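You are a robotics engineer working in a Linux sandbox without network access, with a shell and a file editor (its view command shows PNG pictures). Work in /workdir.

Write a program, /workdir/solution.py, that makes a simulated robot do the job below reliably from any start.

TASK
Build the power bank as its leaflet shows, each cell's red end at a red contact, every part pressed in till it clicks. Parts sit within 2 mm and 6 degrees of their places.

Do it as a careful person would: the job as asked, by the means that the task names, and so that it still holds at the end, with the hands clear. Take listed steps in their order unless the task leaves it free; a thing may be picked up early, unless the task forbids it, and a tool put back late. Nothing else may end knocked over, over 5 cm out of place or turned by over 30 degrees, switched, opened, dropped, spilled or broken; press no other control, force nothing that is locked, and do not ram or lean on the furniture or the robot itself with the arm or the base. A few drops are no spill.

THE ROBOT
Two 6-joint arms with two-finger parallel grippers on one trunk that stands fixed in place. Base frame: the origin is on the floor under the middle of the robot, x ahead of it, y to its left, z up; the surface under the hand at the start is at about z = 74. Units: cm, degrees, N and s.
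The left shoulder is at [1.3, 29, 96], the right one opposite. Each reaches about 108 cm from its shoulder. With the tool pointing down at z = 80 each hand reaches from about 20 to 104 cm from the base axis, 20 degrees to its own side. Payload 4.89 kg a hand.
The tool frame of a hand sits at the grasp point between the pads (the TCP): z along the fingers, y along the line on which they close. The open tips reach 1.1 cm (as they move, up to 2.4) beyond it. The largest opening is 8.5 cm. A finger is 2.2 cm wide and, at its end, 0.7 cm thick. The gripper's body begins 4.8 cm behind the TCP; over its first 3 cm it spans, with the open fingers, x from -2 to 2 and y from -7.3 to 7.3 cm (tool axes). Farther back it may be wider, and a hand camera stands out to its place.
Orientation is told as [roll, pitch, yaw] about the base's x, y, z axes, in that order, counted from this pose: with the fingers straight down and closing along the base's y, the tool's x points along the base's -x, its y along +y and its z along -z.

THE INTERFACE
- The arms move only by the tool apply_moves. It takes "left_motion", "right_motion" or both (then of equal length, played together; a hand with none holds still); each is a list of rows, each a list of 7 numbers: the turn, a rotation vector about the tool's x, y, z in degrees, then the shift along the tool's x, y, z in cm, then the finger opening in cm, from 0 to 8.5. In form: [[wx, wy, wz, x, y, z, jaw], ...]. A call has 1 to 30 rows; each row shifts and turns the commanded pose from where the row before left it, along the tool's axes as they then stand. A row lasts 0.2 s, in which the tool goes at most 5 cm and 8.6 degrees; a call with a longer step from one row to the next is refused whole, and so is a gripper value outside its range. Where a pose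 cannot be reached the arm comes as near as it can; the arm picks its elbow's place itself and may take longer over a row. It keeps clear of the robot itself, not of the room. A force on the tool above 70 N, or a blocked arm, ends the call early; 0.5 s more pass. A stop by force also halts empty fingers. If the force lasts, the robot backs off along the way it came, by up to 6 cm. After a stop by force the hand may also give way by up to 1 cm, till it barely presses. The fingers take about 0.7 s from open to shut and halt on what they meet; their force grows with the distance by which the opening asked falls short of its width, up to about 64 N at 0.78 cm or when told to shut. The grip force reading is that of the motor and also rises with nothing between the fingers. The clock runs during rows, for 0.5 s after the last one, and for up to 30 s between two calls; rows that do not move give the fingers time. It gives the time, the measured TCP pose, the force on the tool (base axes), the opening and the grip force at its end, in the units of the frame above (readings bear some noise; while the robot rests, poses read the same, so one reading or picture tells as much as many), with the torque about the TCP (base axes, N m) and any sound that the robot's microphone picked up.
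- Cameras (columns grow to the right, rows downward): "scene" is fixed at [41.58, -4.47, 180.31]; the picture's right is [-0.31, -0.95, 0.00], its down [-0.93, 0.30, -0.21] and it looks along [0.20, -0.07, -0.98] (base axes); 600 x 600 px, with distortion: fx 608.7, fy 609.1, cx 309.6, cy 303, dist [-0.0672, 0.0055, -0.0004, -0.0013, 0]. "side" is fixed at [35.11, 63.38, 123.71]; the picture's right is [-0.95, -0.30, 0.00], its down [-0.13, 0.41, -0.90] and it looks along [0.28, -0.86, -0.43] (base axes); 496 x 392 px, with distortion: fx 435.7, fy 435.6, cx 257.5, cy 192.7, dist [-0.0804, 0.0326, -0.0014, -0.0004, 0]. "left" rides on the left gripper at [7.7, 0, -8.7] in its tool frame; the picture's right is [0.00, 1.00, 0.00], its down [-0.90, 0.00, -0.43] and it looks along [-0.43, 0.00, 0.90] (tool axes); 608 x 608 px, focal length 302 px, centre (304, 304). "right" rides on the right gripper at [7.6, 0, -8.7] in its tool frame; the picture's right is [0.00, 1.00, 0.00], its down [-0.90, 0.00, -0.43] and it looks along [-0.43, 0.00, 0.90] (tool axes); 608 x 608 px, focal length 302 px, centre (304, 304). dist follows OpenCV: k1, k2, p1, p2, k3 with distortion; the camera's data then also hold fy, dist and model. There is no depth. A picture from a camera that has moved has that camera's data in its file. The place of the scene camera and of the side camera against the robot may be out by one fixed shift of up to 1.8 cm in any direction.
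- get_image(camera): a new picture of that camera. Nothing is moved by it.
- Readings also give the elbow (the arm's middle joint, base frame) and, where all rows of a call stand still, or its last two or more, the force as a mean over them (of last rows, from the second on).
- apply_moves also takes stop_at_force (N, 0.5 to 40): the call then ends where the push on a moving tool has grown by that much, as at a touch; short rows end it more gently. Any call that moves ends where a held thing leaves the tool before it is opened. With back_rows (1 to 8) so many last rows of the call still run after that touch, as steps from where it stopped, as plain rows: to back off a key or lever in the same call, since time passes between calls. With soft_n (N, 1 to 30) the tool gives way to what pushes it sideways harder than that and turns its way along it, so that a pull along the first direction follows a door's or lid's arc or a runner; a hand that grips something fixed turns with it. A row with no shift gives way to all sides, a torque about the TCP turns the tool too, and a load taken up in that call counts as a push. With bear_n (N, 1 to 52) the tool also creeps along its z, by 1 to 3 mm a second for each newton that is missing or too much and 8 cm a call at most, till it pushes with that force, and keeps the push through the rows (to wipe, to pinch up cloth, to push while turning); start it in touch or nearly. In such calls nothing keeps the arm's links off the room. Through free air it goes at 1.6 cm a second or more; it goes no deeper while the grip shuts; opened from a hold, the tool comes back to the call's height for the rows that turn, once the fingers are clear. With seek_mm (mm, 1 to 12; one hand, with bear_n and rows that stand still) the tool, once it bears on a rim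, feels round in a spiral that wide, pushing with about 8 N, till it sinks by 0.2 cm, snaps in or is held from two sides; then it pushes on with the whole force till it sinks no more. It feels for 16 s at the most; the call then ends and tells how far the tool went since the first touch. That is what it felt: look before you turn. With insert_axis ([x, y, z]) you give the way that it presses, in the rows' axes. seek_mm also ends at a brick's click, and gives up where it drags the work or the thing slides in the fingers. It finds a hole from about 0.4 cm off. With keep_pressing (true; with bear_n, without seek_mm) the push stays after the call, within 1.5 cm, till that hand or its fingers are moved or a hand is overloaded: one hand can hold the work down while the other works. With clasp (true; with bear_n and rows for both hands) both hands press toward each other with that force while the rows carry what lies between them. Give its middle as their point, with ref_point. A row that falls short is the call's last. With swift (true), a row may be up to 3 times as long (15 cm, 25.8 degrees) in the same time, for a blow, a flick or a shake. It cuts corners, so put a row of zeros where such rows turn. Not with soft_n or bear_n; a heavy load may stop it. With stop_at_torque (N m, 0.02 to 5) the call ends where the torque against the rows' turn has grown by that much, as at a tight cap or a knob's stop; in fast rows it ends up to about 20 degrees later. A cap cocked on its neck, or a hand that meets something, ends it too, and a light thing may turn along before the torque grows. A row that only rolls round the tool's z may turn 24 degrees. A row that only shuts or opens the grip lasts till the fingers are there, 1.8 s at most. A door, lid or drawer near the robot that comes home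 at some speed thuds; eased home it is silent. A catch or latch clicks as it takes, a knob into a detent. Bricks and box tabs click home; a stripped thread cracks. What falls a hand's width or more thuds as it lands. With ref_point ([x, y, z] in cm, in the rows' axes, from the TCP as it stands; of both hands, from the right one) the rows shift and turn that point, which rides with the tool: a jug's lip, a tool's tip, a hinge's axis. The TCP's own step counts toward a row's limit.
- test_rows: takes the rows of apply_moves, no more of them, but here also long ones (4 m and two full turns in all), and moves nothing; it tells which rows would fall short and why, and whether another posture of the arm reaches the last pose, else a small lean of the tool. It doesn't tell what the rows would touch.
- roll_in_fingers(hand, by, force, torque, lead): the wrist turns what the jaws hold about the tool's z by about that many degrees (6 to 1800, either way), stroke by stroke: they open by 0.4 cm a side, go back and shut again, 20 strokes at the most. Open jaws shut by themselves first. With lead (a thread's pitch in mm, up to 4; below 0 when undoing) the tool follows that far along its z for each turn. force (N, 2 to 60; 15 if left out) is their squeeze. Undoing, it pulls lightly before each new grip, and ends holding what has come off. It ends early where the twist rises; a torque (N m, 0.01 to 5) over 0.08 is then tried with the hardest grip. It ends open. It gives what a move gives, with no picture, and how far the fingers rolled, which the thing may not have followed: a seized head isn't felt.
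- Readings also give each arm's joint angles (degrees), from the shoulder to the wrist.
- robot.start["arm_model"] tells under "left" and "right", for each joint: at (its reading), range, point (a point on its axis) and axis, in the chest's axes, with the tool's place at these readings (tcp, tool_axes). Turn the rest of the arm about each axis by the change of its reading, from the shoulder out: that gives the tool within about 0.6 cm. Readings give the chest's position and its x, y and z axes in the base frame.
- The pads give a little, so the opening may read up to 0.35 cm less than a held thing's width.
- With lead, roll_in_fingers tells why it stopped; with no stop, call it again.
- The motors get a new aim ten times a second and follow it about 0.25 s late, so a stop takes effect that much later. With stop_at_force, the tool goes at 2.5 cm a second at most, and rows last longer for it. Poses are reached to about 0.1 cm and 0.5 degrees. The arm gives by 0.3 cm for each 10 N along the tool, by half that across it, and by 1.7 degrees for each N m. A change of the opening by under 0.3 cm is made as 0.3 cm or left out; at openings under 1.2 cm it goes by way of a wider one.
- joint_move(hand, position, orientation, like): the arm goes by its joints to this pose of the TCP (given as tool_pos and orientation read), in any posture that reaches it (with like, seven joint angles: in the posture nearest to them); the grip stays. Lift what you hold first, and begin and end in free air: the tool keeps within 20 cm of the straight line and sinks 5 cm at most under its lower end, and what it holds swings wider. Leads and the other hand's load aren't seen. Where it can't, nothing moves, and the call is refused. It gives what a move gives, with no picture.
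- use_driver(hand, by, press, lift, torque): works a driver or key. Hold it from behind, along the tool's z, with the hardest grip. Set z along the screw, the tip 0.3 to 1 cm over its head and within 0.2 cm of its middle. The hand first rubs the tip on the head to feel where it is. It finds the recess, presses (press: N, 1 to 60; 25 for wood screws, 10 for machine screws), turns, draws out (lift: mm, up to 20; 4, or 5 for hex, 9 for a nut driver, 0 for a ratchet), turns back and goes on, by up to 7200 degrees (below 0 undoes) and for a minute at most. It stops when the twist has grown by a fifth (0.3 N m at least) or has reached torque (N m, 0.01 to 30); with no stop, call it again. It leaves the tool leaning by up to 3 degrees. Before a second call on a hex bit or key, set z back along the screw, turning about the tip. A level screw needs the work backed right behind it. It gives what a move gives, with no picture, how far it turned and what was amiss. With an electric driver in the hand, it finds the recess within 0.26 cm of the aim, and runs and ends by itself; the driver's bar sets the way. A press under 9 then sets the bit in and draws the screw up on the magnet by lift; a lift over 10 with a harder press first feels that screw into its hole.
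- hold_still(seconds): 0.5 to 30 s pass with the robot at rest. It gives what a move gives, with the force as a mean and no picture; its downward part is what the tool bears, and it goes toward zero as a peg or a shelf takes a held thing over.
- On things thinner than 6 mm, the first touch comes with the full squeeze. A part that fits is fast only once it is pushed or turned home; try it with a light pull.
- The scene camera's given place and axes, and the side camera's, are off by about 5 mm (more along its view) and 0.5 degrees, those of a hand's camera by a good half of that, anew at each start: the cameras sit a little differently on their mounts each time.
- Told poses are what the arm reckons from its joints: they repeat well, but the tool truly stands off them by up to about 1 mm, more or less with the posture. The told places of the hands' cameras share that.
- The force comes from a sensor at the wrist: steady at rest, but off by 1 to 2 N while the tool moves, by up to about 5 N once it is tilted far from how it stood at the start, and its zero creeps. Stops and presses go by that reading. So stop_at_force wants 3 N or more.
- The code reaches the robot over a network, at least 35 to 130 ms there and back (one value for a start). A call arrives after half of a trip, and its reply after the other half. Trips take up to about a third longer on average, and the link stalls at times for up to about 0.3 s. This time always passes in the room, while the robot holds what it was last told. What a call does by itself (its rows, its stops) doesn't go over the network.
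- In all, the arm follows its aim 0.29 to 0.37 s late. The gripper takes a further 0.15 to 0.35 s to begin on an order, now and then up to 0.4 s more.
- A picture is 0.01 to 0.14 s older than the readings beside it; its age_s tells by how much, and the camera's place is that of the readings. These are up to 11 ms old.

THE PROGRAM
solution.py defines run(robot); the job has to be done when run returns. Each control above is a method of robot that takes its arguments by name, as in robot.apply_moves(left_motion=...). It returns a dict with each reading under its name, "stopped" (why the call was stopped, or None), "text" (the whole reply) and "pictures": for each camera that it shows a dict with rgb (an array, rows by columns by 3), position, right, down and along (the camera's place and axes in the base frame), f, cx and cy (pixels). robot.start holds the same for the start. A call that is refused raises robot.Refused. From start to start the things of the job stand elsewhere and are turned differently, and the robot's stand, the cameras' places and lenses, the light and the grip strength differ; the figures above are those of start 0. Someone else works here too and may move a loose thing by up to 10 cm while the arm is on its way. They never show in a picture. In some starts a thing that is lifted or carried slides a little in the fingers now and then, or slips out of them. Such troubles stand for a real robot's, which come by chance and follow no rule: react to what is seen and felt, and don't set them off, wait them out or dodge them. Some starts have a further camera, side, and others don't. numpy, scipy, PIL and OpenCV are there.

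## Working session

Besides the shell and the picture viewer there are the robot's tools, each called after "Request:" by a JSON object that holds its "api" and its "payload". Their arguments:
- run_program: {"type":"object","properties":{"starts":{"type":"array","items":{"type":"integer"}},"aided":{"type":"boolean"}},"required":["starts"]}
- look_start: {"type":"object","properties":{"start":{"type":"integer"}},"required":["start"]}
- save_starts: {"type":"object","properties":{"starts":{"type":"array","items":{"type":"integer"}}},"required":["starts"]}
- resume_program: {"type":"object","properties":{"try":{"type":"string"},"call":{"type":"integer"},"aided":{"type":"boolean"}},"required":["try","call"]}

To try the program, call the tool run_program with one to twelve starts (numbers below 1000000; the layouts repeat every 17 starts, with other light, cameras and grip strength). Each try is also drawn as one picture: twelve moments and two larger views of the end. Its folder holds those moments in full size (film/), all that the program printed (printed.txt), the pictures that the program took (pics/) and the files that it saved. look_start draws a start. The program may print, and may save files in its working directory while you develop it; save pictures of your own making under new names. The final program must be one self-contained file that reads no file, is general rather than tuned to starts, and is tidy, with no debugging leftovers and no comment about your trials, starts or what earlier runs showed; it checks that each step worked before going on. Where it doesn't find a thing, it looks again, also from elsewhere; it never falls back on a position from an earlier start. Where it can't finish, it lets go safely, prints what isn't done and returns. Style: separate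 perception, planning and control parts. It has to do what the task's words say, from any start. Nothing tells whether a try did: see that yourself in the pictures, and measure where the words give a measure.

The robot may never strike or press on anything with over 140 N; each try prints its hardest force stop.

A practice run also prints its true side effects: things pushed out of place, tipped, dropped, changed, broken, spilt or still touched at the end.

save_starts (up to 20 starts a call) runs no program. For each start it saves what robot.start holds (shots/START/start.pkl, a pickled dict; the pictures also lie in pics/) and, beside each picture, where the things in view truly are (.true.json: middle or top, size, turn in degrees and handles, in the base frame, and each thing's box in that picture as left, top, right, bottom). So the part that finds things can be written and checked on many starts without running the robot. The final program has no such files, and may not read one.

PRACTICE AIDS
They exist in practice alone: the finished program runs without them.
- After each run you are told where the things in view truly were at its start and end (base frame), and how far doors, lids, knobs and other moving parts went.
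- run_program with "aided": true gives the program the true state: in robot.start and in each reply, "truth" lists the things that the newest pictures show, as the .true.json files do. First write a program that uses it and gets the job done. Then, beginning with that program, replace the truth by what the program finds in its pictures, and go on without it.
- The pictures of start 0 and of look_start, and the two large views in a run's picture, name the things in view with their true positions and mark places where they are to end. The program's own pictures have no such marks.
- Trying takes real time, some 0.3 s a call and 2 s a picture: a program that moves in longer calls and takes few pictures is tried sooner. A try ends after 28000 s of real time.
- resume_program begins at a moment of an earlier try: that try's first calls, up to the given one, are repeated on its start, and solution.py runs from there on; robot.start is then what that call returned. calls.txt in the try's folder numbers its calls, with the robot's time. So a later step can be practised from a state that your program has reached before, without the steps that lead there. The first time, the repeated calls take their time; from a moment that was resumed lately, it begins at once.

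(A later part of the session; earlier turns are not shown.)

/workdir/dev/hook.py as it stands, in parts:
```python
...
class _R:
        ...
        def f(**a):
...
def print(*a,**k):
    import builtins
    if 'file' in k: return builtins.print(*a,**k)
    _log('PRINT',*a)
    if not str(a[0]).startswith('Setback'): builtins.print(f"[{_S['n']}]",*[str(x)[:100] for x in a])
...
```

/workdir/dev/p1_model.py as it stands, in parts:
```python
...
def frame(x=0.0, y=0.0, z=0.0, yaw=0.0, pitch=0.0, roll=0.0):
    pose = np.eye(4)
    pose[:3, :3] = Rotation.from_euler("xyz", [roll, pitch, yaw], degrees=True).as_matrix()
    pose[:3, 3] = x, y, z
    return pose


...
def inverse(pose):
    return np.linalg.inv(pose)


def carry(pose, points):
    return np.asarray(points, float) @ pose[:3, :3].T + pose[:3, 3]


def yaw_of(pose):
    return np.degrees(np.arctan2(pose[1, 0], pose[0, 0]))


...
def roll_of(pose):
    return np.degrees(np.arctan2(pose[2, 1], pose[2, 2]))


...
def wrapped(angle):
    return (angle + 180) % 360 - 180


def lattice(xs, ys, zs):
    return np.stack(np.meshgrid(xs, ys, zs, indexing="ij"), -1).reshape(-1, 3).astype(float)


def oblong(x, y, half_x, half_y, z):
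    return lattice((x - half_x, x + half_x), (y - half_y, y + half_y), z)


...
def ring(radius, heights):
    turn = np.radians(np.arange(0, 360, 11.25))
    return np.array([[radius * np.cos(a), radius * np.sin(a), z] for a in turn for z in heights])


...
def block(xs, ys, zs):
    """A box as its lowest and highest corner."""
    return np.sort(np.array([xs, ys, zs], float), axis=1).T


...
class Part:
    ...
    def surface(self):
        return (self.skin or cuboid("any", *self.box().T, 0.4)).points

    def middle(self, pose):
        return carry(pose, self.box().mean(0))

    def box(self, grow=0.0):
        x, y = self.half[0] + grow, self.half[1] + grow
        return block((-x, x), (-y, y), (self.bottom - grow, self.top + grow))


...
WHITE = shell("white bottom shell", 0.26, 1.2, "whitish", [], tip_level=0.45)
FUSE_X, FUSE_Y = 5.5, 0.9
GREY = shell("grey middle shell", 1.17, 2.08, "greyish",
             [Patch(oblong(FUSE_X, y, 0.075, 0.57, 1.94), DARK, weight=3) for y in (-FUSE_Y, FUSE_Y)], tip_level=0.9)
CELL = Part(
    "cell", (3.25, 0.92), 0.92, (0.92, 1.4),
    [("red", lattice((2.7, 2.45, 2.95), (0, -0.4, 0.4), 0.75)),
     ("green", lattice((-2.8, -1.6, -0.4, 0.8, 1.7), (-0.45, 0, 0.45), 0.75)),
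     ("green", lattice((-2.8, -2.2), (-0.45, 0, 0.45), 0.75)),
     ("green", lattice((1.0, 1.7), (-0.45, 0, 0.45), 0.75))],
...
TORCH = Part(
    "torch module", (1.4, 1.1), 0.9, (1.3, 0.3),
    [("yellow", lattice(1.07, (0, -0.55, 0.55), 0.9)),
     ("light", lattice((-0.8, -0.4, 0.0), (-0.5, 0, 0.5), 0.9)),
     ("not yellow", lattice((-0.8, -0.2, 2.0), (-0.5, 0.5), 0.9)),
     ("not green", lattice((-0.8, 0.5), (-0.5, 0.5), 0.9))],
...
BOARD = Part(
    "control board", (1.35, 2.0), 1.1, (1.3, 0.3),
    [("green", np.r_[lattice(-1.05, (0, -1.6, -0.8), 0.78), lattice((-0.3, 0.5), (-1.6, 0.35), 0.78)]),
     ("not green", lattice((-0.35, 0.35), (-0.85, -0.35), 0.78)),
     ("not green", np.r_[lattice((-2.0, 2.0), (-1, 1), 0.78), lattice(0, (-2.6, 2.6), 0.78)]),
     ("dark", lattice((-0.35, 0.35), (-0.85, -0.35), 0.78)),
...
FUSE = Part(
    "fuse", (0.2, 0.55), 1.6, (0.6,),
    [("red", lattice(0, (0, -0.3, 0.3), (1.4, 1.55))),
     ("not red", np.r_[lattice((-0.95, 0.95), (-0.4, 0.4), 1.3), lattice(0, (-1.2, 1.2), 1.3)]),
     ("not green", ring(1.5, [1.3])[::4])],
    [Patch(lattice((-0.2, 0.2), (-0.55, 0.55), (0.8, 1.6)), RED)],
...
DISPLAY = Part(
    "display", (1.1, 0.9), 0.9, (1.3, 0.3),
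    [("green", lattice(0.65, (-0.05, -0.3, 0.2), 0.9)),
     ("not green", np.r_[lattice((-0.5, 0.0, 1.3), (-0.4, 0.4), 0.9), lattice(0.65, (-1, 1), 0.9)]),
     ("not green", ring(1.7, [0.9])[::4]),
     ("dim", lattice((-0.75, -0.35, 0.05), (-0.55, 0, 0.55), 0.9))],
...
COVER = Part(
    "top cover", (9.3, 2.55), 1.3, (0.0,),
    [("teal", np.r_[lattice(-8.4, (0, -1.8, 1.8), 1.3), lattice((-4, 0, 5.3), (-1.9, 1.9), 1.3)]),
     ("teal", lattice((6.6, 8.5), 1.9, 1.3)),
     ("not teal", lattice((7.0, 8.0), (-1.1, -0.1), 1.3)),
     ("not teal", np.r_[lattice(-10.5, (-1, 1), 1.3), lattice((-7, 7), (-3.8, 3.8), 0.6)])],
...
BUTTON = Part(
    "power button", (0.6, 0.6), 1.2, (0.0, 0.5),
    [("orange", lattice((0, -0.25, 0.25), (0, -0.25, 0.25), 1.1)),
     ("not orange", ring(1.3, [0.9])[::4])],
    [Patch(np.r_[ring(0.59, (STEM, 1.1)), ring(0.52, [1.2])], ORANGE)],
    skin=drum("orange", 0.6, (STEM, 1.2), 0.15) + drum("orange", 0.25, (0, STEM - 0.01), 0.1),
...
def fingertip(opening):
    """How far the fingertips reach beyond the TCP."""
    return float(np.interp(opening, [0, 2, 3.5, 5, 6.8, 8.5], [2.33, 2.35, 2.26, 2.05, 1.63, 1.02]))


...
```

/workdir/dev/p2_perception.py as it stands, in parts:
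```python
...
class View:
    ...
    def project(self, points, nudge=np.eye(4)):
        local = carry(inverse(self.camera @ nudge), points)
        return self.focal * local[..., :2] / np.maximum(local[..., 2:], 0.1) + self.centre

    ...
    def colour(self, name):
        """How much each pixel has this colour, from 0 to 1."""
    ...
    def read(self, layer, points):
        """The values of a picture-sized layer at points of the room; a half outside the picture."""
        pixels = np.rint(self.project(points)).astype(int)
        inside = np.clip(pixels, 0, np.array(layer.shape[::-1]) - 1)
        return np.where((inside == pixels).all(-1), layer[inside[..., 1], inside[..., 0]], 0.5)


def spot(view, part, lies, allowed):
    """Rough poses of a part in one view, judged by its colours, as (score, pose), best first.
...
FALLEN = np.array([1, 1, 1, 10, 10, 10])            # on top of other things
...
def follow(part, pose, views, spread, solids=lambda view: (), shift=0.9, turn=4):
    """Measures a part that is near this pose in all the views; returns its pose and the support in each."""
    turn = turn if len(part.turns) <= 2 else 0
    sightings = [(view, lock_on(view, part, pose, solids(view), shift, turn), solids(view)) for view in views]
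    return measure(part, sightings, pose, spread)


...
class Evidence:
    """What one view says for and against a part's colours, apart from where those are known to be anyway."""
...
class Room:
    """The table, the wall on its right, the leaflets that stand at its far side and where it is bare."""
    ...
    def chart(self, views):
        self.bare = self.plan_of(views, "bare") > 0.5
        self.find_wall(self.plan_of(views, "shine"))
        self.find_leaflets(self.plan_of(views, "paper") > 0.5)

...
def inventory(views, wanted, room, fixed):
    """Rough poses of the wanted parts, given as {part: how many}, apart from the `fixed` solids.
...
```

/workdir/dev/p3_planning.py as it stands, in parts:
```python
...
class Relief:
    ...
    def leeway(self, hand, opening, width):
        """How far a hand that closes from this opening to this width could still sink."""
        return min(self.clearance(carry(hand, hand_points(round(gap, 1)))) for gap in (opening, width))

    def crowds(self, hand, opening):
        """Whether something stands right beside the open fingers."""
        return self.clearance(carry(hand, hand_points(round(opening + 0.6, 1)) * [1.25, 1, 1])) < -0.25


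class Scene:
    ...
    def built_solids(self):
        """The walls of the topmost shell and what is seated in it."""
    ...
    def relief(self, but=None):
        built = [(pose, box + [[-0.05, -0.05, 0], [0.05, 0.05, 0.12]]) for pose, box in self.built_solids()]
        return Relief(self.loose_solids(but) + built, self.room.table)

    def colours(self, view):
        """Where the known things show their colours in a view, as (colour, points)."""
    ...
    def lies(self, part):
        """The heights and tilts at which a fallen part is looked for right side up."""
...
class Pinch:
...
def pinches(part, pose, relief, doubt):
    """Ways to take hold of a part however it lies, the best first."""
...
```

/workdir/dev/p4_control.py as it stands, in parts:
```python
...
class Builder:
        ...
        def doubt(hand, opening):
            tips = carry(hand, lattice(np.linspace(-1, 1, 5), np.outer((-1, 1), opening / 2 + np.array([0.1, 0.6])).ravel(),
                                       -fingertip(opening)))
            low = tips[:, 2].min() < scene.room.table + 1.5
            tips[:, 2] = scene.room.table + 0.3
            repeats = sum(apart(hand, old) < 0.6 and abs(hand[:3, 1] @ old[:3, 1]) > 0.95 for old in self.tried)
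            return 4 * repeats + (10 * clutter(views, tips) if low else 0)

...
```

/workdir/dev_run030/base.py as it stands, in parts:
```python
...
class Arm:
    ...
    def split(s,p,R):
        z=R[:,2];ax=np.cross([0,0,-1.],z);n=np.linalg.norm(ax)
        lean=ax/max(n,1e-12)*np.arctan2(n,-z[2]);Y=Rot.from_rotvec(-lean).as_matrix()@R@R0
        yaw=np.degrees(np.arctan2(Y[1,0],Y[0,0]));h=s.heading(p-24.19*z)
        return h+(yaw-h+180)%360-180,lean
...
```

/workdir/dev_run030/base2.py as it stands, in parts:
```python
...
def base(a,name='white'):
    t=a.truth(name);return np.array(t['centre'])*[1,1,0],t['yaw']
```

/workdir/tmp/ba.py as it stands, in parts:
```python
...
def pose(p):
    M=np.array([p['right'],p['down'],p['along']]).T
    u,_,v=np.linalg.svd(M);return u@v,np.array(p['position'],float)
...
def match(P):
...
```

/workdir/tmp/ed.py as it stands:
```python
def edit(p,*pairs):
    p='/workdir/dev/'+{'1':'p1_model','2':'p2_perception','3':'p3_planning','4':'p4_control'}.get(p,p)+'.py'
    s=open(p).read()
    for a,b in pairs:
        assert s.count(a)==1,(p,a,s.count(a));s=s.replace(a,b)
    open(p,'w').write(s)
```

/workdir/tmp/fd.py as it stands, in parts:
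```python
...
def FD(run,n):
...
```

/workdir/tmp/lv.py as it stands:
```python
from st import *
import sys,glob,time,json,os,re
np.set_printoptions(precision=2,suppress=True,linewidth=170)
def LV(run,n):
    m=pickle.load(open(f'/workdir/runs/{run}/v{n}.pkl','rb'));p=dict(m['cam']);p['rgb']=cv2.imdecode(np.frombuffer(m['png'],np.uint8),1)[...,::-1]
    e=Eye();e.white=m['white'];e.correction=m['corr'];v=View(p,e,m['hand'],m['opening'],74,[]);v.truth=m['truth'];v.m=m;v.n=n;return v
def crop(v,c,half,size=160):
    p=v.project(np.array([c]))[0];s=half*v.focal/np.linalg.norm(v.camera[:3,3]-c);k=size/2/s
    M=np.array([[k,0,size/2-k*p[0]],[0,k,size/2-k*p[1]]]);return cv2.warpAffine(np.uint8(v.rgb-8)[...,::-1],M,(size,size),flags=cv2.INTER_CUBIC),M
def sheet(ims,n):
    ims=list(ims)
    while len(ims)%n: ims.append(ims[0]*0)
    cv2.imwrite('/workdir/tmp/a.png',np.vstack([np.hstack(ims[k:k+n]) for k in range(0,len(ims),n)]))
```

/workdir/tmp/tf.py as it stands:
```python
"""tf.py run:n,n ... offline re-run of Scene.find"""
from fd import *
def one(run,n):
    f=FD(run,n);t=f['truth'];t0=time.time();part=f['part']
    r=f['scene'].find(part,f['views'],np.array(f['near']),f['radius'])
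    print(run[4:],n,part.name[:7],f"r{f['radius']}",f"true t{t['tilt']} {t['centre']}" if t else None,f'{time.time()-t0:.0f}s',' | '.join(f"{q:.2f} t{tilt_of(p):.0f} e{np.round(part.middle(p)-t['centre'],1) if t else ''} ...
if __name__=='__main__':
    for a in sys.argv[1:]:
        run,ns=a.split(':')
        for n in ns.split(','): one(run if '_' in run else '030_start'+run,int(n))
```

```bash
cd /workdir/tmp && ls ../runs/031_start35/find*.pkl | xargs -n1 basename | tr '\n' ' '; cat > tp.py <<'E'
from fd import *
def show(run,n,k=4):
    fd=FD(run,n);sc=fd['scene'];part=fd['part'];pose=fd['res'][0][1];sc.stray=pose
    loc=inverse(sc.bank)@pose;print(run,n,part.name,'head',np.round(carry(loc,part.skin.core if part.skin else (0,0,0)),2),'z-axis',np.round(loc[:3,2],2),'x-axis',np.round(loc[:3,0],2))
    rel=sc.relief();t=time.time()
    P=pinches(part,pose,rel,lambda h,o:0)
    for p in P[:k]:
        h=inverse(sc.bank)@p.hand;print('   ',f'c{p.cost:.1f} w{p.width:.2f} o{p.opening:.2f} lean{p.lean} lee{rel.leeway(p.hand,p.opening,p.width):.2f}',f(h@frame(z=-fingertip(p.width))))
    return fd,P
if __name__=='__main__':
    for a in sys.argv[1:]:
        run,ns=a.split(':')
        for n in ns.split(','): show(run if '_' in run else '030_start'+run,int(n))
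E
python3 tp.py 031_start35:533,577,602,619,644,678,703
```

```text
find110.pkl find116.pkl find189.pkl find195.pkl find241.pkl find247.pkl find292.pkl find298.pkl find318.pkl find324.pkl find527.pkl find533.pkl find551.pkl find557.pkl find571.pkl find577.pkl find596.pkl find602.pkl find613.pkl find619.pkl find638.pkl find644.pkl find655.pkl find661.pkl find672.pkl find678.pkl find697.pkl find703.pkl find714.pkl find720.pkl find731.pkl find737.pkl 031_start35 533 fuse head [5.3  0.66 3.64] z-axis [ 0.03  1.   -0.01] x-axis [-0.54  0.01 -0.84]
    c4.8 w1.61 o3.01 lean0 lee-0.23 (4.57,0.28,3.93) y178.4 p-30.0 r0.0
    c4.8 w1.61 o3.01 lean0 lee-0.23 (4.57,0.28,3.93) y-1.6 p30.0 r0.0
    c5.0 w1.61 o3.01 lean15 lee-0.18 (5.91,0.24,3.55) y178.4 p-0.0 r0.0
    c5.0 w1.61 o3.01 lean-15 lee-0.18 (5.91,0.24,3.55) y-1.6 p-0.0 r0.0
031_start35 577 fuse head [ 5.42 -0.16  3.62] z-axis [-0.    1.   -0.02] x-axis [-0.46 -0.02 -0.89]
    c4.0 w1.61 o3.01 lean-10 lee-0.20 (6.05,-0.56,3.53) y0.2 p-0.0 r0.0
    c4.0 w1.61 o3.01 lean10 lee-0.20 (6.05,-0.56,3.53) y-179.8 p-0.0 r0.0
    c4.0 w1.61 o3.01 lean-10 lee-0.20 (6.06,-0.57,3.53) y-0.8 p-0.0 r0.0
    c4.0 w1.61 o3.01 lean10 lee-0.20 (6.06,-0.57,3.53) y179.2 p-0.0 r0.0
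031_start35 602 fuse head [ 5.63 -0.78  3.42] z-axis [0.07 0.98 0.19] x-axis [-0.16  0.2  -0.97]
031_start35 619 fuse head [ 5.68 -0.74  3.39] z-axis [ 0.11  0.99 -0.07] x-axis [0.03 0.06 1.  ]
    c4.3 w1.60 o3.00 lean5 lee-0.20 (6.24,-1.19,3.45) y174.4 p15.0 r4.1
    c4.7 w1.61 o3.01 lean-5 lee-0.22 (6.47,-1.23,3.41) y-6.7 p-10.0 r0.0
    c4.8 w1.60 o3.00 lean-5 lee-0.23 (6.22,-1.19,3.51) y-5.2 p-19.9 r-4.3
    c4.8 w1.60 o3.00 lean0 lee-0.22 (6.46,-1.22,3.43) y174.4 p15.0 r4.1
031_start35 644 fuse head [ 6.42 -0.62  3.35] z-axis [0.29 0.96 0.04] x-axis [-0.   -0.04  1.  ]
031_start35 678 fuse head [ 6.35 -0.57  3.47] z-axis [ 0.31  0.95 -0.02] x-axis [ 0.07 -0.    1.  ]
    c3.2 w1.60 o3.00 lean0 lee-0.23 (6.62,-1.09,3.36) y-18.5 p-0.0 r0.0
    c3.2 w1.60 o3.00 lean0 lee-0.23 (6.62,-1.09,3.36) y161.5 p-0.0 r0.0
    c3.6 w1.60 o3.00 lean-5 lee-0.16 (6.61,-1.08,3.47) y-18.5 p-10.0 r0.0
    c3.7 w1.60 o3.00 lean-5 lee-0.19 (6.61,-1.08,3.45) y-18.4 p-10.0 r-1.0
031_start35 703 fuse head [ 6.42 -1.01  3.31] z-axis [0.15 0.98 0.15] x-axis [ 0.03  0.15 -0.99]
```

```bash
cd /workdir/tmp && cat > t5.py <<'E'
from fd import *
ims=[]
for n in (533,644,703):
    fd=FD('031_start35',n);sc=fd['scene']
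    for v in fd['views']:
        c=carry(sc.bank,(6.8,0,3.2));im,M=crop(v,c,3.2,330)
        for pts,col in ((oblong(5.5,0,0.45,1.7,3.14),(255,0,255)),(oblong(7.52+0.475,1.2,0.875,0.7,3.47),(0,255,255))):
            px=v.project(carry(sc.bank,pts))@M[:,:2].T+M[:,2];cv2.polylines(im,[cv2.convexHull(np.int32(px))],True,col,1)
        ims.append(im)
sheet(ims,3)
E
python3 t5.py
```

```text
(no output)
```

View /workdir/tmp/a.png

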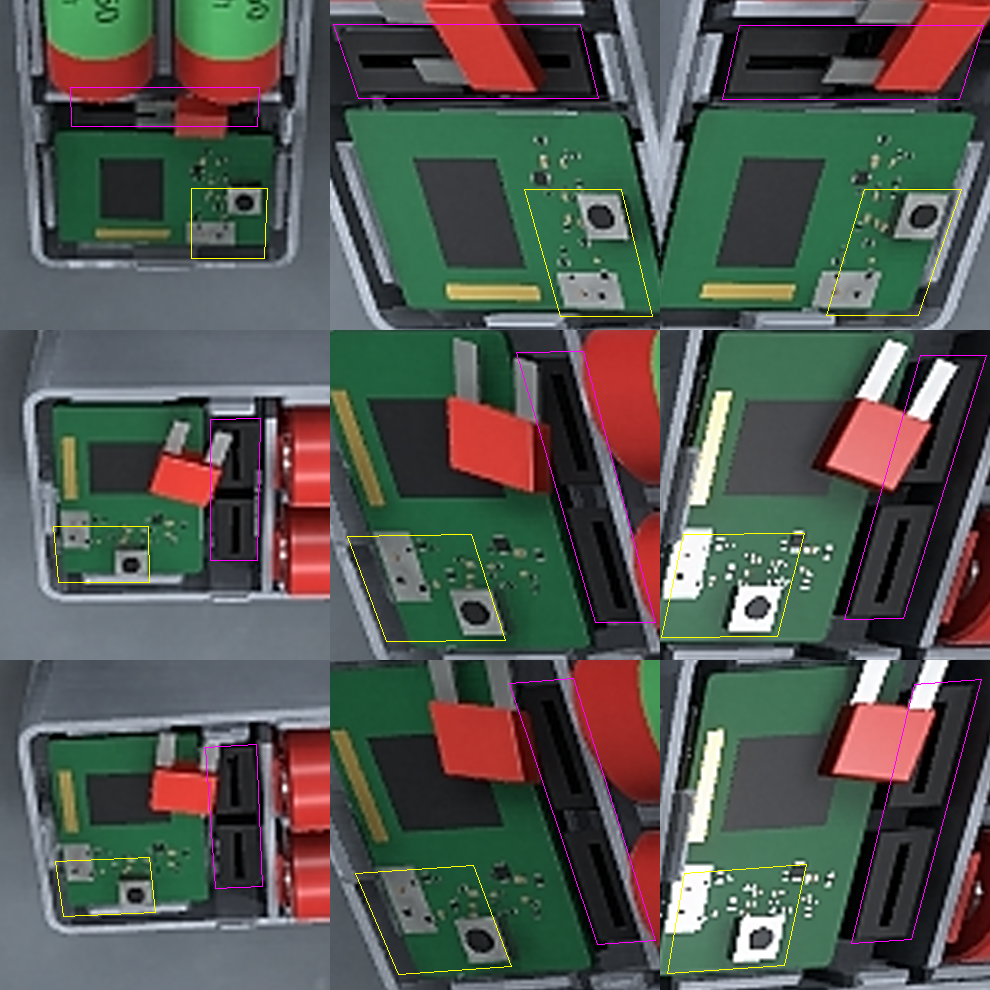

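```bash
cd /workdir/tmp && cat > t5.py <<'E'
from fd import *
ims=[]
fd=FD('031_start35',533);sc=fd['scene'];fd2=FD('031_start35',644)
for v,b in [(v,sc.bank) for v in fd['views']]+[(v,fd2['scene'].bank) for v in fd2['views']]:
    c=carry(b,(7,0,3.2));im,M=crop(v,c,3.6,400)
    L=[lattice((5.15,6.05),(s*2.12,s*2.33),3.57) for s in (-1,1)]+[lattice((8.87,9.09),(-0.6,0.6),3.57)]
    for pts in L+[oblong(7.52,1.53,0.33,0.33,3.4),oblong(8.5,0.97,0.27,0.42,3.3)]:
        px=v.project(carry(b,pts))@M[:,:2].T+M[:,2];cv2.polylines(im,[cv2.convexHull(np.int32(px))],True,(255,0,255),1)
    ims.append(im)
sheet(ims,3)
E
python3 t5.py
```

```text
(no output)
```

View /workdir/tmp/a.png

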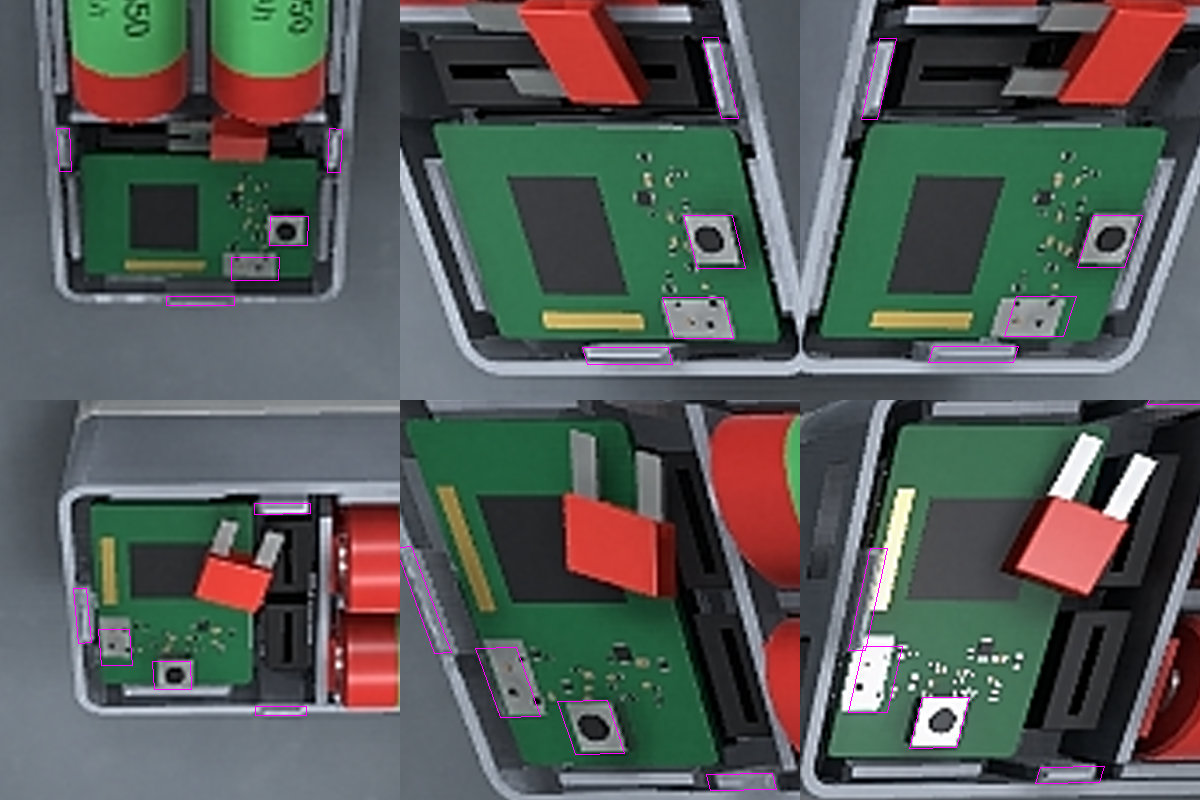

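```bash
cd /workdir/tmp && cat > e2.py <<'E'
from ed import edit
edit('1',
('''                  block((side * 9.11, side * 9.3), (-2.55, 2.55), (0, rim - 0.01))]
''','''                  block((side * 9.11, side * 9.3), (-2.55, 2.55), (0, rim - 0.01))]
        tabs = [(xs, (side * 2.12, side * 2.33)) for xs in ((5.15, 6.05), (-8.5, -7.6))]
        walls += [block(xs, ys, (0, rim + 0.28)) for xs, ys in [*tabs, ((side * 8.87, side * 9.09), (-0.6, 0.6))]]
'''),
('''def shell(name, floor, rim, tone, extra, **grasp):''','''def shell(name, floor, rim, tone, marks, fittings, **grasp):'''),
('''signature, patches + extra, walls, margin=1.8''','''signature, patches + marks, walls + fittings, margin=1.8'''),
('''"whitish", [], tip_level''','''"whitish", [], [], tip_level'''),
('''for y in (-FUSE_Y, FUSE_Y)], tip_level=0.9)''','''for y in (-FUSE_Y, FUSE_Y)],
             [block((5.1, 5.9), (-1.67, 1.67), (0, 1.92))], tip_level=0.9)'''),
('block((-0.4, 1.35), (0.5, 1.9), (0, 1.1))','block((-0.35, 0.35), (1.18, 1.88), (0, 1.1))'))
edit('3',
('[0.05, 0.05, 0.12]]','[0.05, 0.05, 0.05]]'),
('product(np.linspace(-1, 1, 11), (1.4, 0.7))','product(np.linspace(-1, 1, 11), (1.4, 0.8, 0.5))'),
('''            if depth > -0.08:
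''','''            if depth > -0.05:
'''),
('''                cost += (skew / 8 + 4 * (0.6 - depth) + share ** 2 + abs(pitch) / 25 + abs(roll_of(attitude)) / 40
                         + 1.4 - margin + relief.crowds(hand, width + margin) + doubt(hand, width + margin))
''','''                cost += (skew / 8 + np.interp(depth, [-0.05, 0.15, 0.6], [6, 1.8, 0]) + share ** 2 + abs(pitch) / 25
                         + abs(roll_of(attitude)) / 40 + 1 / margin + relief.crowds(hand, width + margin)
                         + doubt(hand, width + margin))
'''))
E
python3 e2.py; time python3 tp.py 031_start35:533,577,602,619,644,678,703
```

```text
031_start35 533 fuse head [5.3  0.66 3.64] z-axis [ 0.03  1.   -0.01] x-axis [-0.54  0.01 -0.84]
    c7.3 w1.61 o3.01 lean15 lee-0.11 (5.91,0.24,3.55) y178.4 p-0.0 r0.0
    c7.3 w1.61 o3.01 lean-15 lee-0.11 (5.91,0.24,3.55) y-1.6 p-0.0 r0.0
    c7.4 w1.64 o3.04 lean-10 lee-0.11 (5.71,0.26,3.55) y0.4 p-0.0 r0.0
    c7.4 w1.64 o3.04 lean10 lee-0.11 (5.71,0.26,3.55) y-179.6 p-0.0 r0.0
031_start35 577 fuse head [ 5.42 -0.16  3.62] z-axis [-0.    1.   -0.02] x-axis [-0.46 -0.02 -0.89]
    c6.2 w1.61 o3.01 lean-10 lee-0.07 (5.84,-0.56,3.59) y0.2 p-0.0 r0.0
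    c6.2 w1.61 o3.01 lean10 lee-0.07 (5.84,-0.56,3.59) y-179.8 p-0.0 r0.0
    c6.2 w1.61 o3.01 lean-10 lee-0.07 (5.85,-0.57,3.59) y-0.8 p-0.0 r0.0
    c6.2 w1.61 o3.01 lean10 lee-0.07 (5.85,-0.57,3.59) y179.2 p-0.0 r0.0
031_start35 602 fuse head [ 5.63 -0.78  3.42] z-axis [0.07 0.98 0.19] x-axis [-0.16  0.2  -0.97]
031_start35 619 fuse head [ 5.68 -0.74  3.39] z-axis [ 0.11  0.99 -0.07] x-axis [0.03 0.06 1.  ]
031_start35 644 fuse head [ 6.42 -0.62  3.35] z-axis [0.29 0.96 0.04] x-axis [-0.   -0.04  1.  ]
031_start35 678 fuse head [ 6.35 -0.57  3.47] z-axis [ 0.31  0.95 -0.02] x-axis [ 0.07 -0.    1.  ]
    c8.9 w1.10 o1.90 lean0 lee-0.19 (6.56,0.03,3.38) y-108.5 p-0.0 r-4.0
    c8.9 w1.10 o1.90 lean0 lee-0.19 (6.56,0.03,3.38) y71.5 p0.0 r4.0
    c9.4 w1.10 o1.60 lean0 lee-0.19 (6.47,-0.21,3.39) y-108.5 p-0.0 r-4.0
    c9.4 w1.10 o1.60 lean0 lee-0.19 (6.47,-0.21,3.39) y71.5 p0.0 r4.0
031_start35 703 fuse head [ 6.42 -1.01  3.31] z-axis [0.15 0.98 0.15] x-axis [ 0.03  0.15 -0.99]
real	0m3.563s
user	0m3.602s
sys	0m0.102s
```

```bash
cd /workdir/tmp && cat > slips2.py <<'E'
import re,glob,numpy as np,collections
R=[];C=collections.Counter()
for d in sorted(glob.glob('/workdir/runs/*')):
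    if int(d[14:17])<16: continue
    try: L=open(d+'/log.txt').read().split('\n')
    except: continue
    bank=None;step='';last=-9
    for i,l in enumerate(L):
        if '=====' in l: step=l.split('=====')[1].split(' t=')[0].strip()
        m=re.search(r'fit (white bottom shell|grey middle shell).*?\((.*?),(.*?),(.*?)\) y(\S+)',l)
        if m and 'inhand' not in l and abs(float(m[5])+90)<8: bank=np.array([float(m[2]),float(m[3])])
        if 'SEIZE' in l or ('inhand' in l and 0): last=i
        m=re.match(r'\[(\d+)\] [lr] \d+ \[(.*?)\].*tip (\S+)',l)
        if m and ('left the tool' in l or 'leaves' in l) and 'inject' not in l and bank is not None:
            p=np.array(list(map(float,m[2].split(','))));w=float(re.search(r' w (\S+)',l)[1])
            u,v=-(p[1]-bank[1]),p[0]-bank[0]
            R.append((d[14:],m[1],step[:12],u,v,float(m[3]),abs(u)<10 and abs(v)<3.3))
print(len(R),sum(r[-1] for r in R))
for r in R:
    if r[-1]: print(*r[:3],'u%.1f v%.1f tip%.1f'%r[3:6])
print(collections.Counter(r[2].split(' ',1)[-1] for r in R))
E
python3 slips2.py
```

```text
55 11
016_start0 104 1 cell u-0.5 v1.9 tip4.1
016_start3 77 0 cell u3.5 v-0.2 tip17.6
016_start3 655 16 power but u7.6 v0.9 tip5.7
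017_start7 459 11 fuse u6.0 v-1.7 tip4.4
020_start13 129 2 cell u-6.5 v1.6 tip3.6
020_start9 175 4 torch modu u7.1 v2.9 tip3.4
025_start20 402 10 control b u7.6 v0.0 tip5.1
030_start31 138 2 cell u-4.6 v-0.1 tip3.5
031_start35 545 11 fuse u7.0 v0.2 tip6.2
031_start35 590 11 fuse u6.1 v-0.5 tip6.3
031_start35 627 11 fuse u6.0 v-0.9 tip3.6
Counter({'cell': 32, 'fuse': 6, 'control b': 5, 'top cover': 5, 'grey middl': 2, 'torch modu': 2, 'power but': 1, 'window pa': 1, 'lay_out_shel': 1})
```

```bash
cd /workdir/tmp && cat > e3.py <<'E'
from ed import edit
edit('3',
('''    """Ways to take hold of a part however it lies, the best first."""
    points, found = carry(pose, part.surface), []
''','''    """Ways to take hold of a part however it lies, the best first.

    Only the head of a fuse gives a hold; if need be, a finger comes down on its blades.
    """
    points, found = carry(pose, part.surface[part.skin.colours == "red"] if part is FUSE else part.surface), []
'''),
('''        base = frame(*part.middle(pose)) @ attitude @ frame(pitch=pitch)
''','''        base = frame(*points.mean(0)) @ attitude @ frame(pitch=pitch)
        on_blades = part is FUSE and abs(base[:3, 1] @ pose[:3, 2]) > 0.4
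'''),
('''                         + doubt(hand, width + margin))
                found.append(Pinch(hand, width, width + margin, lean, cost, leeway < depth + 0.1))
''','''                         + 2 * on_blades + doubt(hand, width + margin))
                found.append(Pinch(hand, width, width + margin, lean, cost, on_blades or leeway < depth + 0.1))
'''))
E
python3 e3.py; time python3 tp.py 031_start35:533,577,602,619,644,678,703
```

```text
031_start35 533 fuse head [5.3  0.66 3.64] z-axis [ 0.03  1.   -0.01] x-axis [-0.54  0.01 -0.84]
    c8.2 w0.81 o2.21 lean15 lee-0.06 (5.92,0.64,3.60) y178.4 p-0.0 r0.0
    c8.2 w0.81 o2.21 lean-15 lee-0.06 (5.92,0.64,3.60) y-1.6 p-0.0 r0.0
    c8.8 w0.80 o2.20 lean15 lee-0.09 (5.92,0.64,3.60) y178.4 p-0.0 r1.0
    c8.8 w0.80 o2.20 lean-15 lee-0.09 (5.92,0.64,3.60) y-1.6 p-0.0 r-1.0
031_start35 577 fuse head [ 5.42 -0.16  3.62] z-axis [-0.    1.   -0.02] x-axis [-0.46 -0.02 -0.89]
    c6.6 w0.81 o2.21 lean5 lee0.00 (5.66,-0.17,3.52) y179.2 p-10.0 r0.0
    c6.9 w0.81 o2.21 lean10 lee-0.01 (5.86,-0.16,3.52) y-179.8 p-10.0 r0.0
    c6.9 w0.81 o2.21 lean10 lee-0.01 (5.87,-0.17,3.51) y179.2 p-10.0 r0.0
    c7.1 w0.81 o2.21 lean-5 lee-0.02 (5.66,-0.17,3.51) y-0.8 p15.0 r0.0
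031_start35 602 fuse head [ 5.63 -0.78  3.42] z-axis [0.07 0.98 0.19] x-axis [-0.16  0.2  -0.97]
031_start35 619 fuse head [ 5.68 -0.74  3.39] z-axis [ 0.11  0.99 -0.07] x-axis [0.03 0.06 1.  ]
031_start35 644 fuse head [ 6.42 -0.62  3.35] z-axis [0.29 0.96 0.04] x-axis [-0.   -0.04  1.  ]
    c9.6 w0.80 o1.30 lean-5 lee-0.09 (6.80,-0.74,3.38) y-16.9 p-10.0 r2.0
    c9.7 w0.81 o1.31 lean-5 lee-0.08 (6.81,-0.73,3.36) y-16.6 p-10.0 r0.0
    c9.8 w0.81 o1.31 lean-5 lee-0.09 (6.61,-0.67,3.32) y-16.6 p-10.0 r0.0
    c9.9 w0.81 o1.31 lean0 lee-0.13 (6.62,-0.68,3.25) y-16.6 p-0.0 r0.0
031_start35 678 fuse head [ 6.35 -0.57  3.47] z-axis [ 0.31  0.95 -0.02] x-axis [ 0.07 -0.    1.  ]
    c6.9 w0.80 o1.60 lean0 lee0.00 (7.15,-0.84,3.36) y161.5 p-0.0 r1.0
    c6.9 w0.80 o1.60 lean0 lee0.00 (7.15,-0.84,3.36) y-18.5 p-0.0 r-1.0
    c7.0 w0.80 o1.30 lean0 lee0.00 (6.55,-0.64,3.36) y161.5 p-0.0 r1.0
    c7.0 w0.80 o1.30 lean0 lee0.00 (6.55,-0.64,3.36) y-18.5 p-0.0 r-1.0
031_start35 703 fuse head [ 6.42 -1.01  3.31] z-axis [0.15 0.98 0.15] x-axis [ 0.03  0.15 -0.99]
    c12.4 w0.84 o1.64 lean0 lee-0.18 (7.46,-1.17,3.19) y-8.4 p-0.0 r0.0
    c12.4 w0.84 o1.64 lean0 lee-0.18 (7.46,-1.17,3.19) y171.6 p-0.0 r0.0
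    c13.1 w0.84 o1.34 lean0 lee-0.18 (7.46,-1.17,3.19) y-8.4 p-0.0 r0.0
    c13.1 w0.84 o1.34 lean0 lee-0.18 (7.46,-1.17,3.19) y171.6 p-0.0 r0.0
real	0m3.982s
user	0m3.916s
sys	0m0.091s
```

```bash
cd /workdir/tmp && python3 - <<'E'
from ed import edit
edit('3',('(1.4, 0.8, 0.5))','(1.4, 0.8, 0.5, 0.3))'))
E
cat > tinv.py <<'E'
from fd import *
def views(run):
    ns=sorted(int(os.path.basename(p)[1:-4]) for p in glob.glob(f'/workdir/runs/{run}/v*.pkl'))[:4]
    return [LV(run,n) for n in ns]
def test(run,part,key):
    V=views(run);room=Room(74);room.chart(V);T=[t for v in V for t in v.truth]
    solids=[(frame(*t['centre'][:2],74,t['yaw']),P.box(0.3)+[0,0,t['centre'][2]-74-(P.top+P.bottom)/2]) for t in {(t['name'],tuple(np.round(t['centre']))):t for t in T}.values() for k,P in (('top cover',COVER),('white bottom',WHITE),('grey middle',GREY),('lithium',CELL),('control',BOARD),('torch',TORCH),('button',BUTTON)) if k in t['name'] and P is not part]
    r=inventory(V,{part:1},room,solids)[part];t=[t for t in T if key in t['name']][0]
    return ' '.join(f"{q:.2f}{'*' if np.linalg.norm(p[:2,3]-t['centre'][:2])<0.8 else ''}" for q,p in r[:3])
if __name__=='__main__':
    runs=[os.path.basename(d) for d in sorted(glob.glob('/workdir/runs/0[23][015]_*')) if int(d[14:17])>=25]
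    old=list(DISPLAY.signature)
    new=[old[0],("not green", np.r_[lattice((-0.5, 0.0, 1.05), (-0.4, 0.4), 0.9), lattice(0.65, (-0.8, 0.8), 0.9)]),("not green",lattice((-0.9,0.1,1.05),(-0.75,0.75),0.9)),old[3]]
    for run in runs:
        out=[]
        for s in (old,new): DISPLAY.signature=s;out.append(test(run,DISPLAY,'charge'))
        print(run,' || '.join(out),flush=True)
E
time python3 tinv.py
```

```text
025_start17 0.69* 0.23 0.17 || 0.69* 0.23 0.22
025_start18 0.71* 0.22 0.20 || 0.71* 0.25 0.23
025_start19 0.70* 0.24 0.23 || 0.70* 0.27 0.24
025_start20 0.79* 0.28 0.25 || 0.79* 0.25 0.22
025_start21 0.72* 0.32 0.27 || 0.70* 0.30 0.26
025_start22 0.69* 0.24 0.19 || 0.65* 0.25 0.22
025_start23 0.78* 0.21 0.21 || 0.78* 0.29 0.24
025_start24 0.75* 0.50 0.25 || 0.75* 0.46 0.25
030_start25 0.74* 0.45 0.25 || 0.74* 0.41 0.22
030_start26 0.76 0.33 0.33 || 0.74* 0.37 0.36
030_start27 0.75 0.25 0.22 || 0.76* 0.23 0.21
030_start28 0.79* 0.26 0.25 || 0.79* 0.25 0.20
030_start29 0.69* 0.37 0.31 || 0.69* 0.39 0.31
030_start30 0.77* 0.23 0.22 || 0.77* 0.24 0.23
030_start31 0.70* 0.30 0.29 || 0.70* 0.28 0.28
030_start32 0.72* 0.25 0.24 || 0.70 0.29 0.24
031_start33 0.76* 0.37 0.35 || 0.76* 0.31 0.27
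031_start34 0.68 0.25 0.20 || 0.67* 0.26 0.22
031_start35 0.73* 0.21 0.21 || 0.73* 0.21 0.21
031_start36 0.71* 0.22 0.21 || 0.72 0.23 0.22
real	0m45.174s
user	0m42.224s
sys	0m1.944s
```

```bash
cd /workdir/tmp && python3 - <<'E'
from ed import edit
edit('1',('''     ("not green", np.r_[lattice((-0.5, 0.0, 1.3), (-0.4, 0.4), 0.9), lattice(0.65, (-1, 1), 0.9)]),
     ("not green", ring(1.7, [0.9])[::4]),
''','''     ("not green", np.r_[lattice((-0.5, 0.0, 1.05), (-0.4, 0.4), 0.9), lattice(0.65, (-0.8, 0.8), 0.9)]),
     ("not green", lattice((-0.9, 0.1, 1.05), (-0.75, 0.75), 0.9)),
'''))
E
grep -H "FIND display" ../runs/03[01]_*/log.txt | sed -E 's/.*runs\/(.*)\/log.txt:\[([0-9]+)\].*/\1:\2/' | tr '\n' ' '; echo; python3 tf.py 031_start33:755,761,774 26:1971
```

```text
030_start26:1971 030_start26:1977 030_start26:1988 030_start26:1994 030_start26:2005 030_start26:2011 030_start26:2022 030_start26:2028 030_start26:2039 030_start26:2045 030_start26:2056 030_start26:2062 030_start26:2073 030_start26:2079 030_start26:2090 030_start26:2096 030_start26:2107 030_start26:2113 030_start26:2124 030_start26:2130 030_start27:586 030_start27:592 031_start33:749 031_start33:755 031_start33:795 031_start33:801 031_start33:821 031_start33:827 031_start33:846 031_start33:852 031_start33:874 031_start33:880 031_start33:897 031_start33:903 
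start33 755 display r2 true t0 [44.5, -19.0, 77.7] 3s 0.21 t25 e[0.5 0.7 0. ]Traceback (most recent call last):
  File "/workdir/tmp/tf.py", line 10, in <module>
    for n in ns.split(','): one(run if '_' in run else '030_start'+run,int(n))
                            ~~~^^^^^^^^^^^^^^^^^^^^^^^^^^^^^^^^^^^^^^^^^^^^^^^
  File "/workdir/tmp/tf.py", line 4, in one
    f=FD(run,n);t=f['truth'];t0=time.time();part=f['part']
  File "/workdir/tmp/fd.py", line 3, in FD
    f=pickle.load(open(f'/workdir/runs/{run}/find{n}.pkl','rb'));st=f['state'];sc=Scene();r=sc.room;sh=r.bare.shape;r.__dict__.update(st['room']);r.bare=np.unpackbits(r.bare)[:sh[0]*sh[1]].reshape(sh)>0
                  ~~~~^^^^^^^^^^^^^^^^^^^^^^^^^^^^^^^^^^^^^^^^^
FileNotFoundError: [Errno 2] No such file or directory: '/workdir/runs/031_start33/find761.pkl'
```

```bash
cd /workdir/tmp && cat > t6.py <<'E'
from fd import *
for run,n in (('031_start33',755),('031_start33',749),('030_start26',1971),('030_start26',1977)):
    fd=FD(run,n);sc=fd['scene'];t=fd['truth'];print(run,n,t['centre'],t['yaw'],t['tilt'])
    pose=frame(*np.array(t['centre'])-[0,0,0.45],t['yaw'])
    for v in fd['views']:
        print('  sig',[round(float(v.read(v.colour(c),carry(pose,p)).mean()),2) for c,p in DISPLAY.signature],end=' ')
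        r=spot(v,DISPLAY,sc.lies(DISPLAY),lambda p:np.linalg.norm((p-fd['near'])[...,:2],axis=-1)<fd['radius']+1.1)
        print(len(r),[(round(s,2),np.round(p[:3,3]-pose[:3,3],1).tolist(),round(wrapped(yaw_of(p)-t['yaw']))) for s,p in r[:3]])
    print('  follow',follow(DISPLAY,pose,fd['views'],FALLEN)[1])
E
python3 t6.py 2>&1 | sed 's/np.float64//g'
```

```text
031_start33 755 [44.5, -19.0, 77.7] -90.0 0
  sig [1.0, 1.0, 1.0, 0.92] 324 [((1.0), [2.7, -0.2, 0.1], -105), ((1.0), [0.1, -1.5, -1.5], 5), ((0.99), [-0.1, -3.2, -2.3], -180)]
  sig [1.0, 1.0, 1.0, 0.84] 227 [((1.0), [-2.4, -0.8, -3.1], -180), ((1.0), [1.6, -1.9, -2.3], -180), ((1.0), [-1.0, 0.1, -1.5], 0)]
  sig [1.0, 1.0, 1.0, 0.7] 196 [((0.97), [1.6, -0.1, -2.3], 0), ((0.97), [0.1, -0.3, 0.1], 0), ((0.92), [0.1, 2.1, -3.1], 0)]
  follow [0.9081418293058025, 0.9289526596530304, 0.9220249063187929]
031_start33 749 [44.5, -19.0, 77.7] -90.0 0
  sig [1.0, 1.0, 1.0, 0.81] 579 [((0.97), [2.7, 1.9, 0.9], -90), ((0.96), [2.0, -2.7, -3.1], 105), ((0.94), [-0.0, -1.4, -1.5], 5)]
  sig [1.0, 1.0, 1.0, 0.88] 290 [((1.0), [1.6, -1.9, -2.3], -180), ((1.0), [2.5, -1.9, -0.7], -175), ((1.0), [3.0, -1.9, 0.1], -172)]
  sig [1.0, 1.0, 1.0, 0.72] 255 [((1.0), [2.2, 1.2, -1.5], 60), ((1.0), [1.0, -0.5, 0.9], 0), ((0.99), [1.0, 1.1, 0.1], 38)]
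  follow [0.9224018202102815, 0.9304815789204253, 0.9294035486523257]
030_start26 1971 [45.8, -18.0, 78.3] -91.0 39
  sig [0.67, 0.88, 0.83, 0.62] 702 [((0.88), [-0.8, 6.2, -3.7], -8), ((0.88), [-0.8, 5.3, -2.9], -10), ((0.88), [-0.8, 4.4, -2.1], -14)]
  sig [0.5, 0.86, 0.5, 0.63] 741 [((1.0), [2.2, -8.0, -1.3], -119), ((1.0), [1.0, -8.6, -0.5], -179), ((0.96), [3.8, -8.4, -3.7], -129)]
  sig [1.0, 0.88, 1.0, 1.0] 835 [((1.0), [-1.1, -8.6, -3.7], 151), ((1.0), [-2.4, -9.0, -2.9], 166), ((1.0), [1.9, -8.0, -2.9], -104)]
  follow [0.0, 0.530029853053763, 0.8114607839563227]
030_start26 1977 [45.8, -18.0, 78.3] -91.0 39
  sig [0.67, 0.88, 0.76, 0.67] 322 [((1.0), [-1.5, -9.3, -0.5], 176), ((1.0), [2.2, -8.9, 0.3], -90), ((0.99), [-1.9, -7.7, -3.7], 166)]
  sig [0.67, 0.89, 0.6, 0.51] 309 [((1.0), [2.0, -8.1, -1.3], -134), ((1.0), [1.0, -8.7, -0.5], -179), ((1.0), [1.5, -8.8, -1.3], -179)]
  sig [1.0, 0.88, 1.0, 1.0] 319 [((1.0), [1.7, -7.9, -3.7], -89), ((1.0), [1.9, -8.1, -2.9], -104), ((1.0), [1.6, -8.6, -2.1], 166)]
  follow [0.0, 0.5666749750525026, 0.6875848009733325]
```

```bash
cd /workdir/tmp && python3 - <<'E'
from ed import edit
edit('2',('''    spotted = [(score, rough, view) for view in views for score, rough in spot(view, part, lies, allowed)[:12]]
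    results = []
    for _, rough, view in sorted(spotted, key=lambda result: -result[0])[:12]:
''','''    def likeness(pose):
        return np.mean([np.prod([view.read(view.colour(colour), carry(pose, points)).mean()
                                 for colour, points in part.signature]) for view in views])

    spotted = [(likeness(rough), rough, view) for view in views for _, rough in spot(view, part, lies, allowed)[:300]]
    results = []
    for _, rough, view in sorted(spotted, key=lambda result: -result[0])[:14]:
'''))
E
python3 tf.py 031_start33:749,755,795,801,821,827 26:1971,1977,1988,1994 27:586,592
```

```text
start33 749 display r12 true t0 [44.5, -19.0, 77.7] 8s 1.93 t0 e[-0. -0.  0.]
start33 755 display r2 true t0 [44.5, -19.0, 77.7] 4s 1.92 t0 e[ 0. -0.  0.]
start33 795 display r12 true t0 [44.5, -19.0, 77.7] 8s 1.90 t0 e[ 0. -0.  0.]
start33 801 display r2 true t0 [44.5, -19.0, 77.7] 4s 1.92 t0 e[ 0. -0.  0.]
start33 821 display r12 true t0 [44.6, -19.0, 77.7] 8s 1.92 t0 e[-0. -0.  0.]
start33 827 display r2 true t0 [44.6, -19.0, 77.7] 4s 1.92 t0 e[-0.1 -0.   0. ]
start26 1971 display r12 true t39 [45.8, -18.0, 78.3] 8s 0.32 t6 e[ 0.5 -6.5 -0.2]
start26 1977 display r2 true t39 [45.8, -18.0, 78.3] 4s 0.35 t0 e[ 0.6 -6.4 -0.4]
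start26 1988 display r12 true t39 [45.8, -18.0, 78.3] 8s 0.31 t6 e[ 0.9 -6.1 -0.7] | 0.27 t56 e[-0.2 -0.  -0. ]
start26 1994 display r2 true t39 [45.8, -18.0, 78.3] 4s 0.35 t6 e[ 0.6 -6.6 -0.4]
start27 586 display r12 true t0 [54.5, -11.7, 74.5] 7s 1.88 t0 e[-0.1 -0.1 -0. ]
start27 592 display r2 true t0 [54.5, -11.7, 74.5] 3s 1.91 t0 e[-0.1 -0.  -0. ]
```

```bash
cd /workdir/tmp && cat > t7.py <<'E'
from fd import *
fd=FD('030_start26',1988);sc=fd['scene'];t=fd['truth'];ims=[]
for v in fd['views']:
    c=np.array(t['centre'])+[0,2.5,0];im,M=crop(v,c,6,300);ims.append(im)
    ev=Evidence(v,DISPLAY,sc.colours(v),sc.built_solids());names=np.unique(DISPLAY.skin.colours).tolist()
    lay=np.dstack([ev.layers[names.index(k)] for k in ('black','green','white')])
    ims.append(cv2.warpAffine(np.uint8(127+127*lay),M,(300,300)))
sheet(ims[::2]+ims[1::2],3)
E
python3 t7.py
```

```text
(no output)
```

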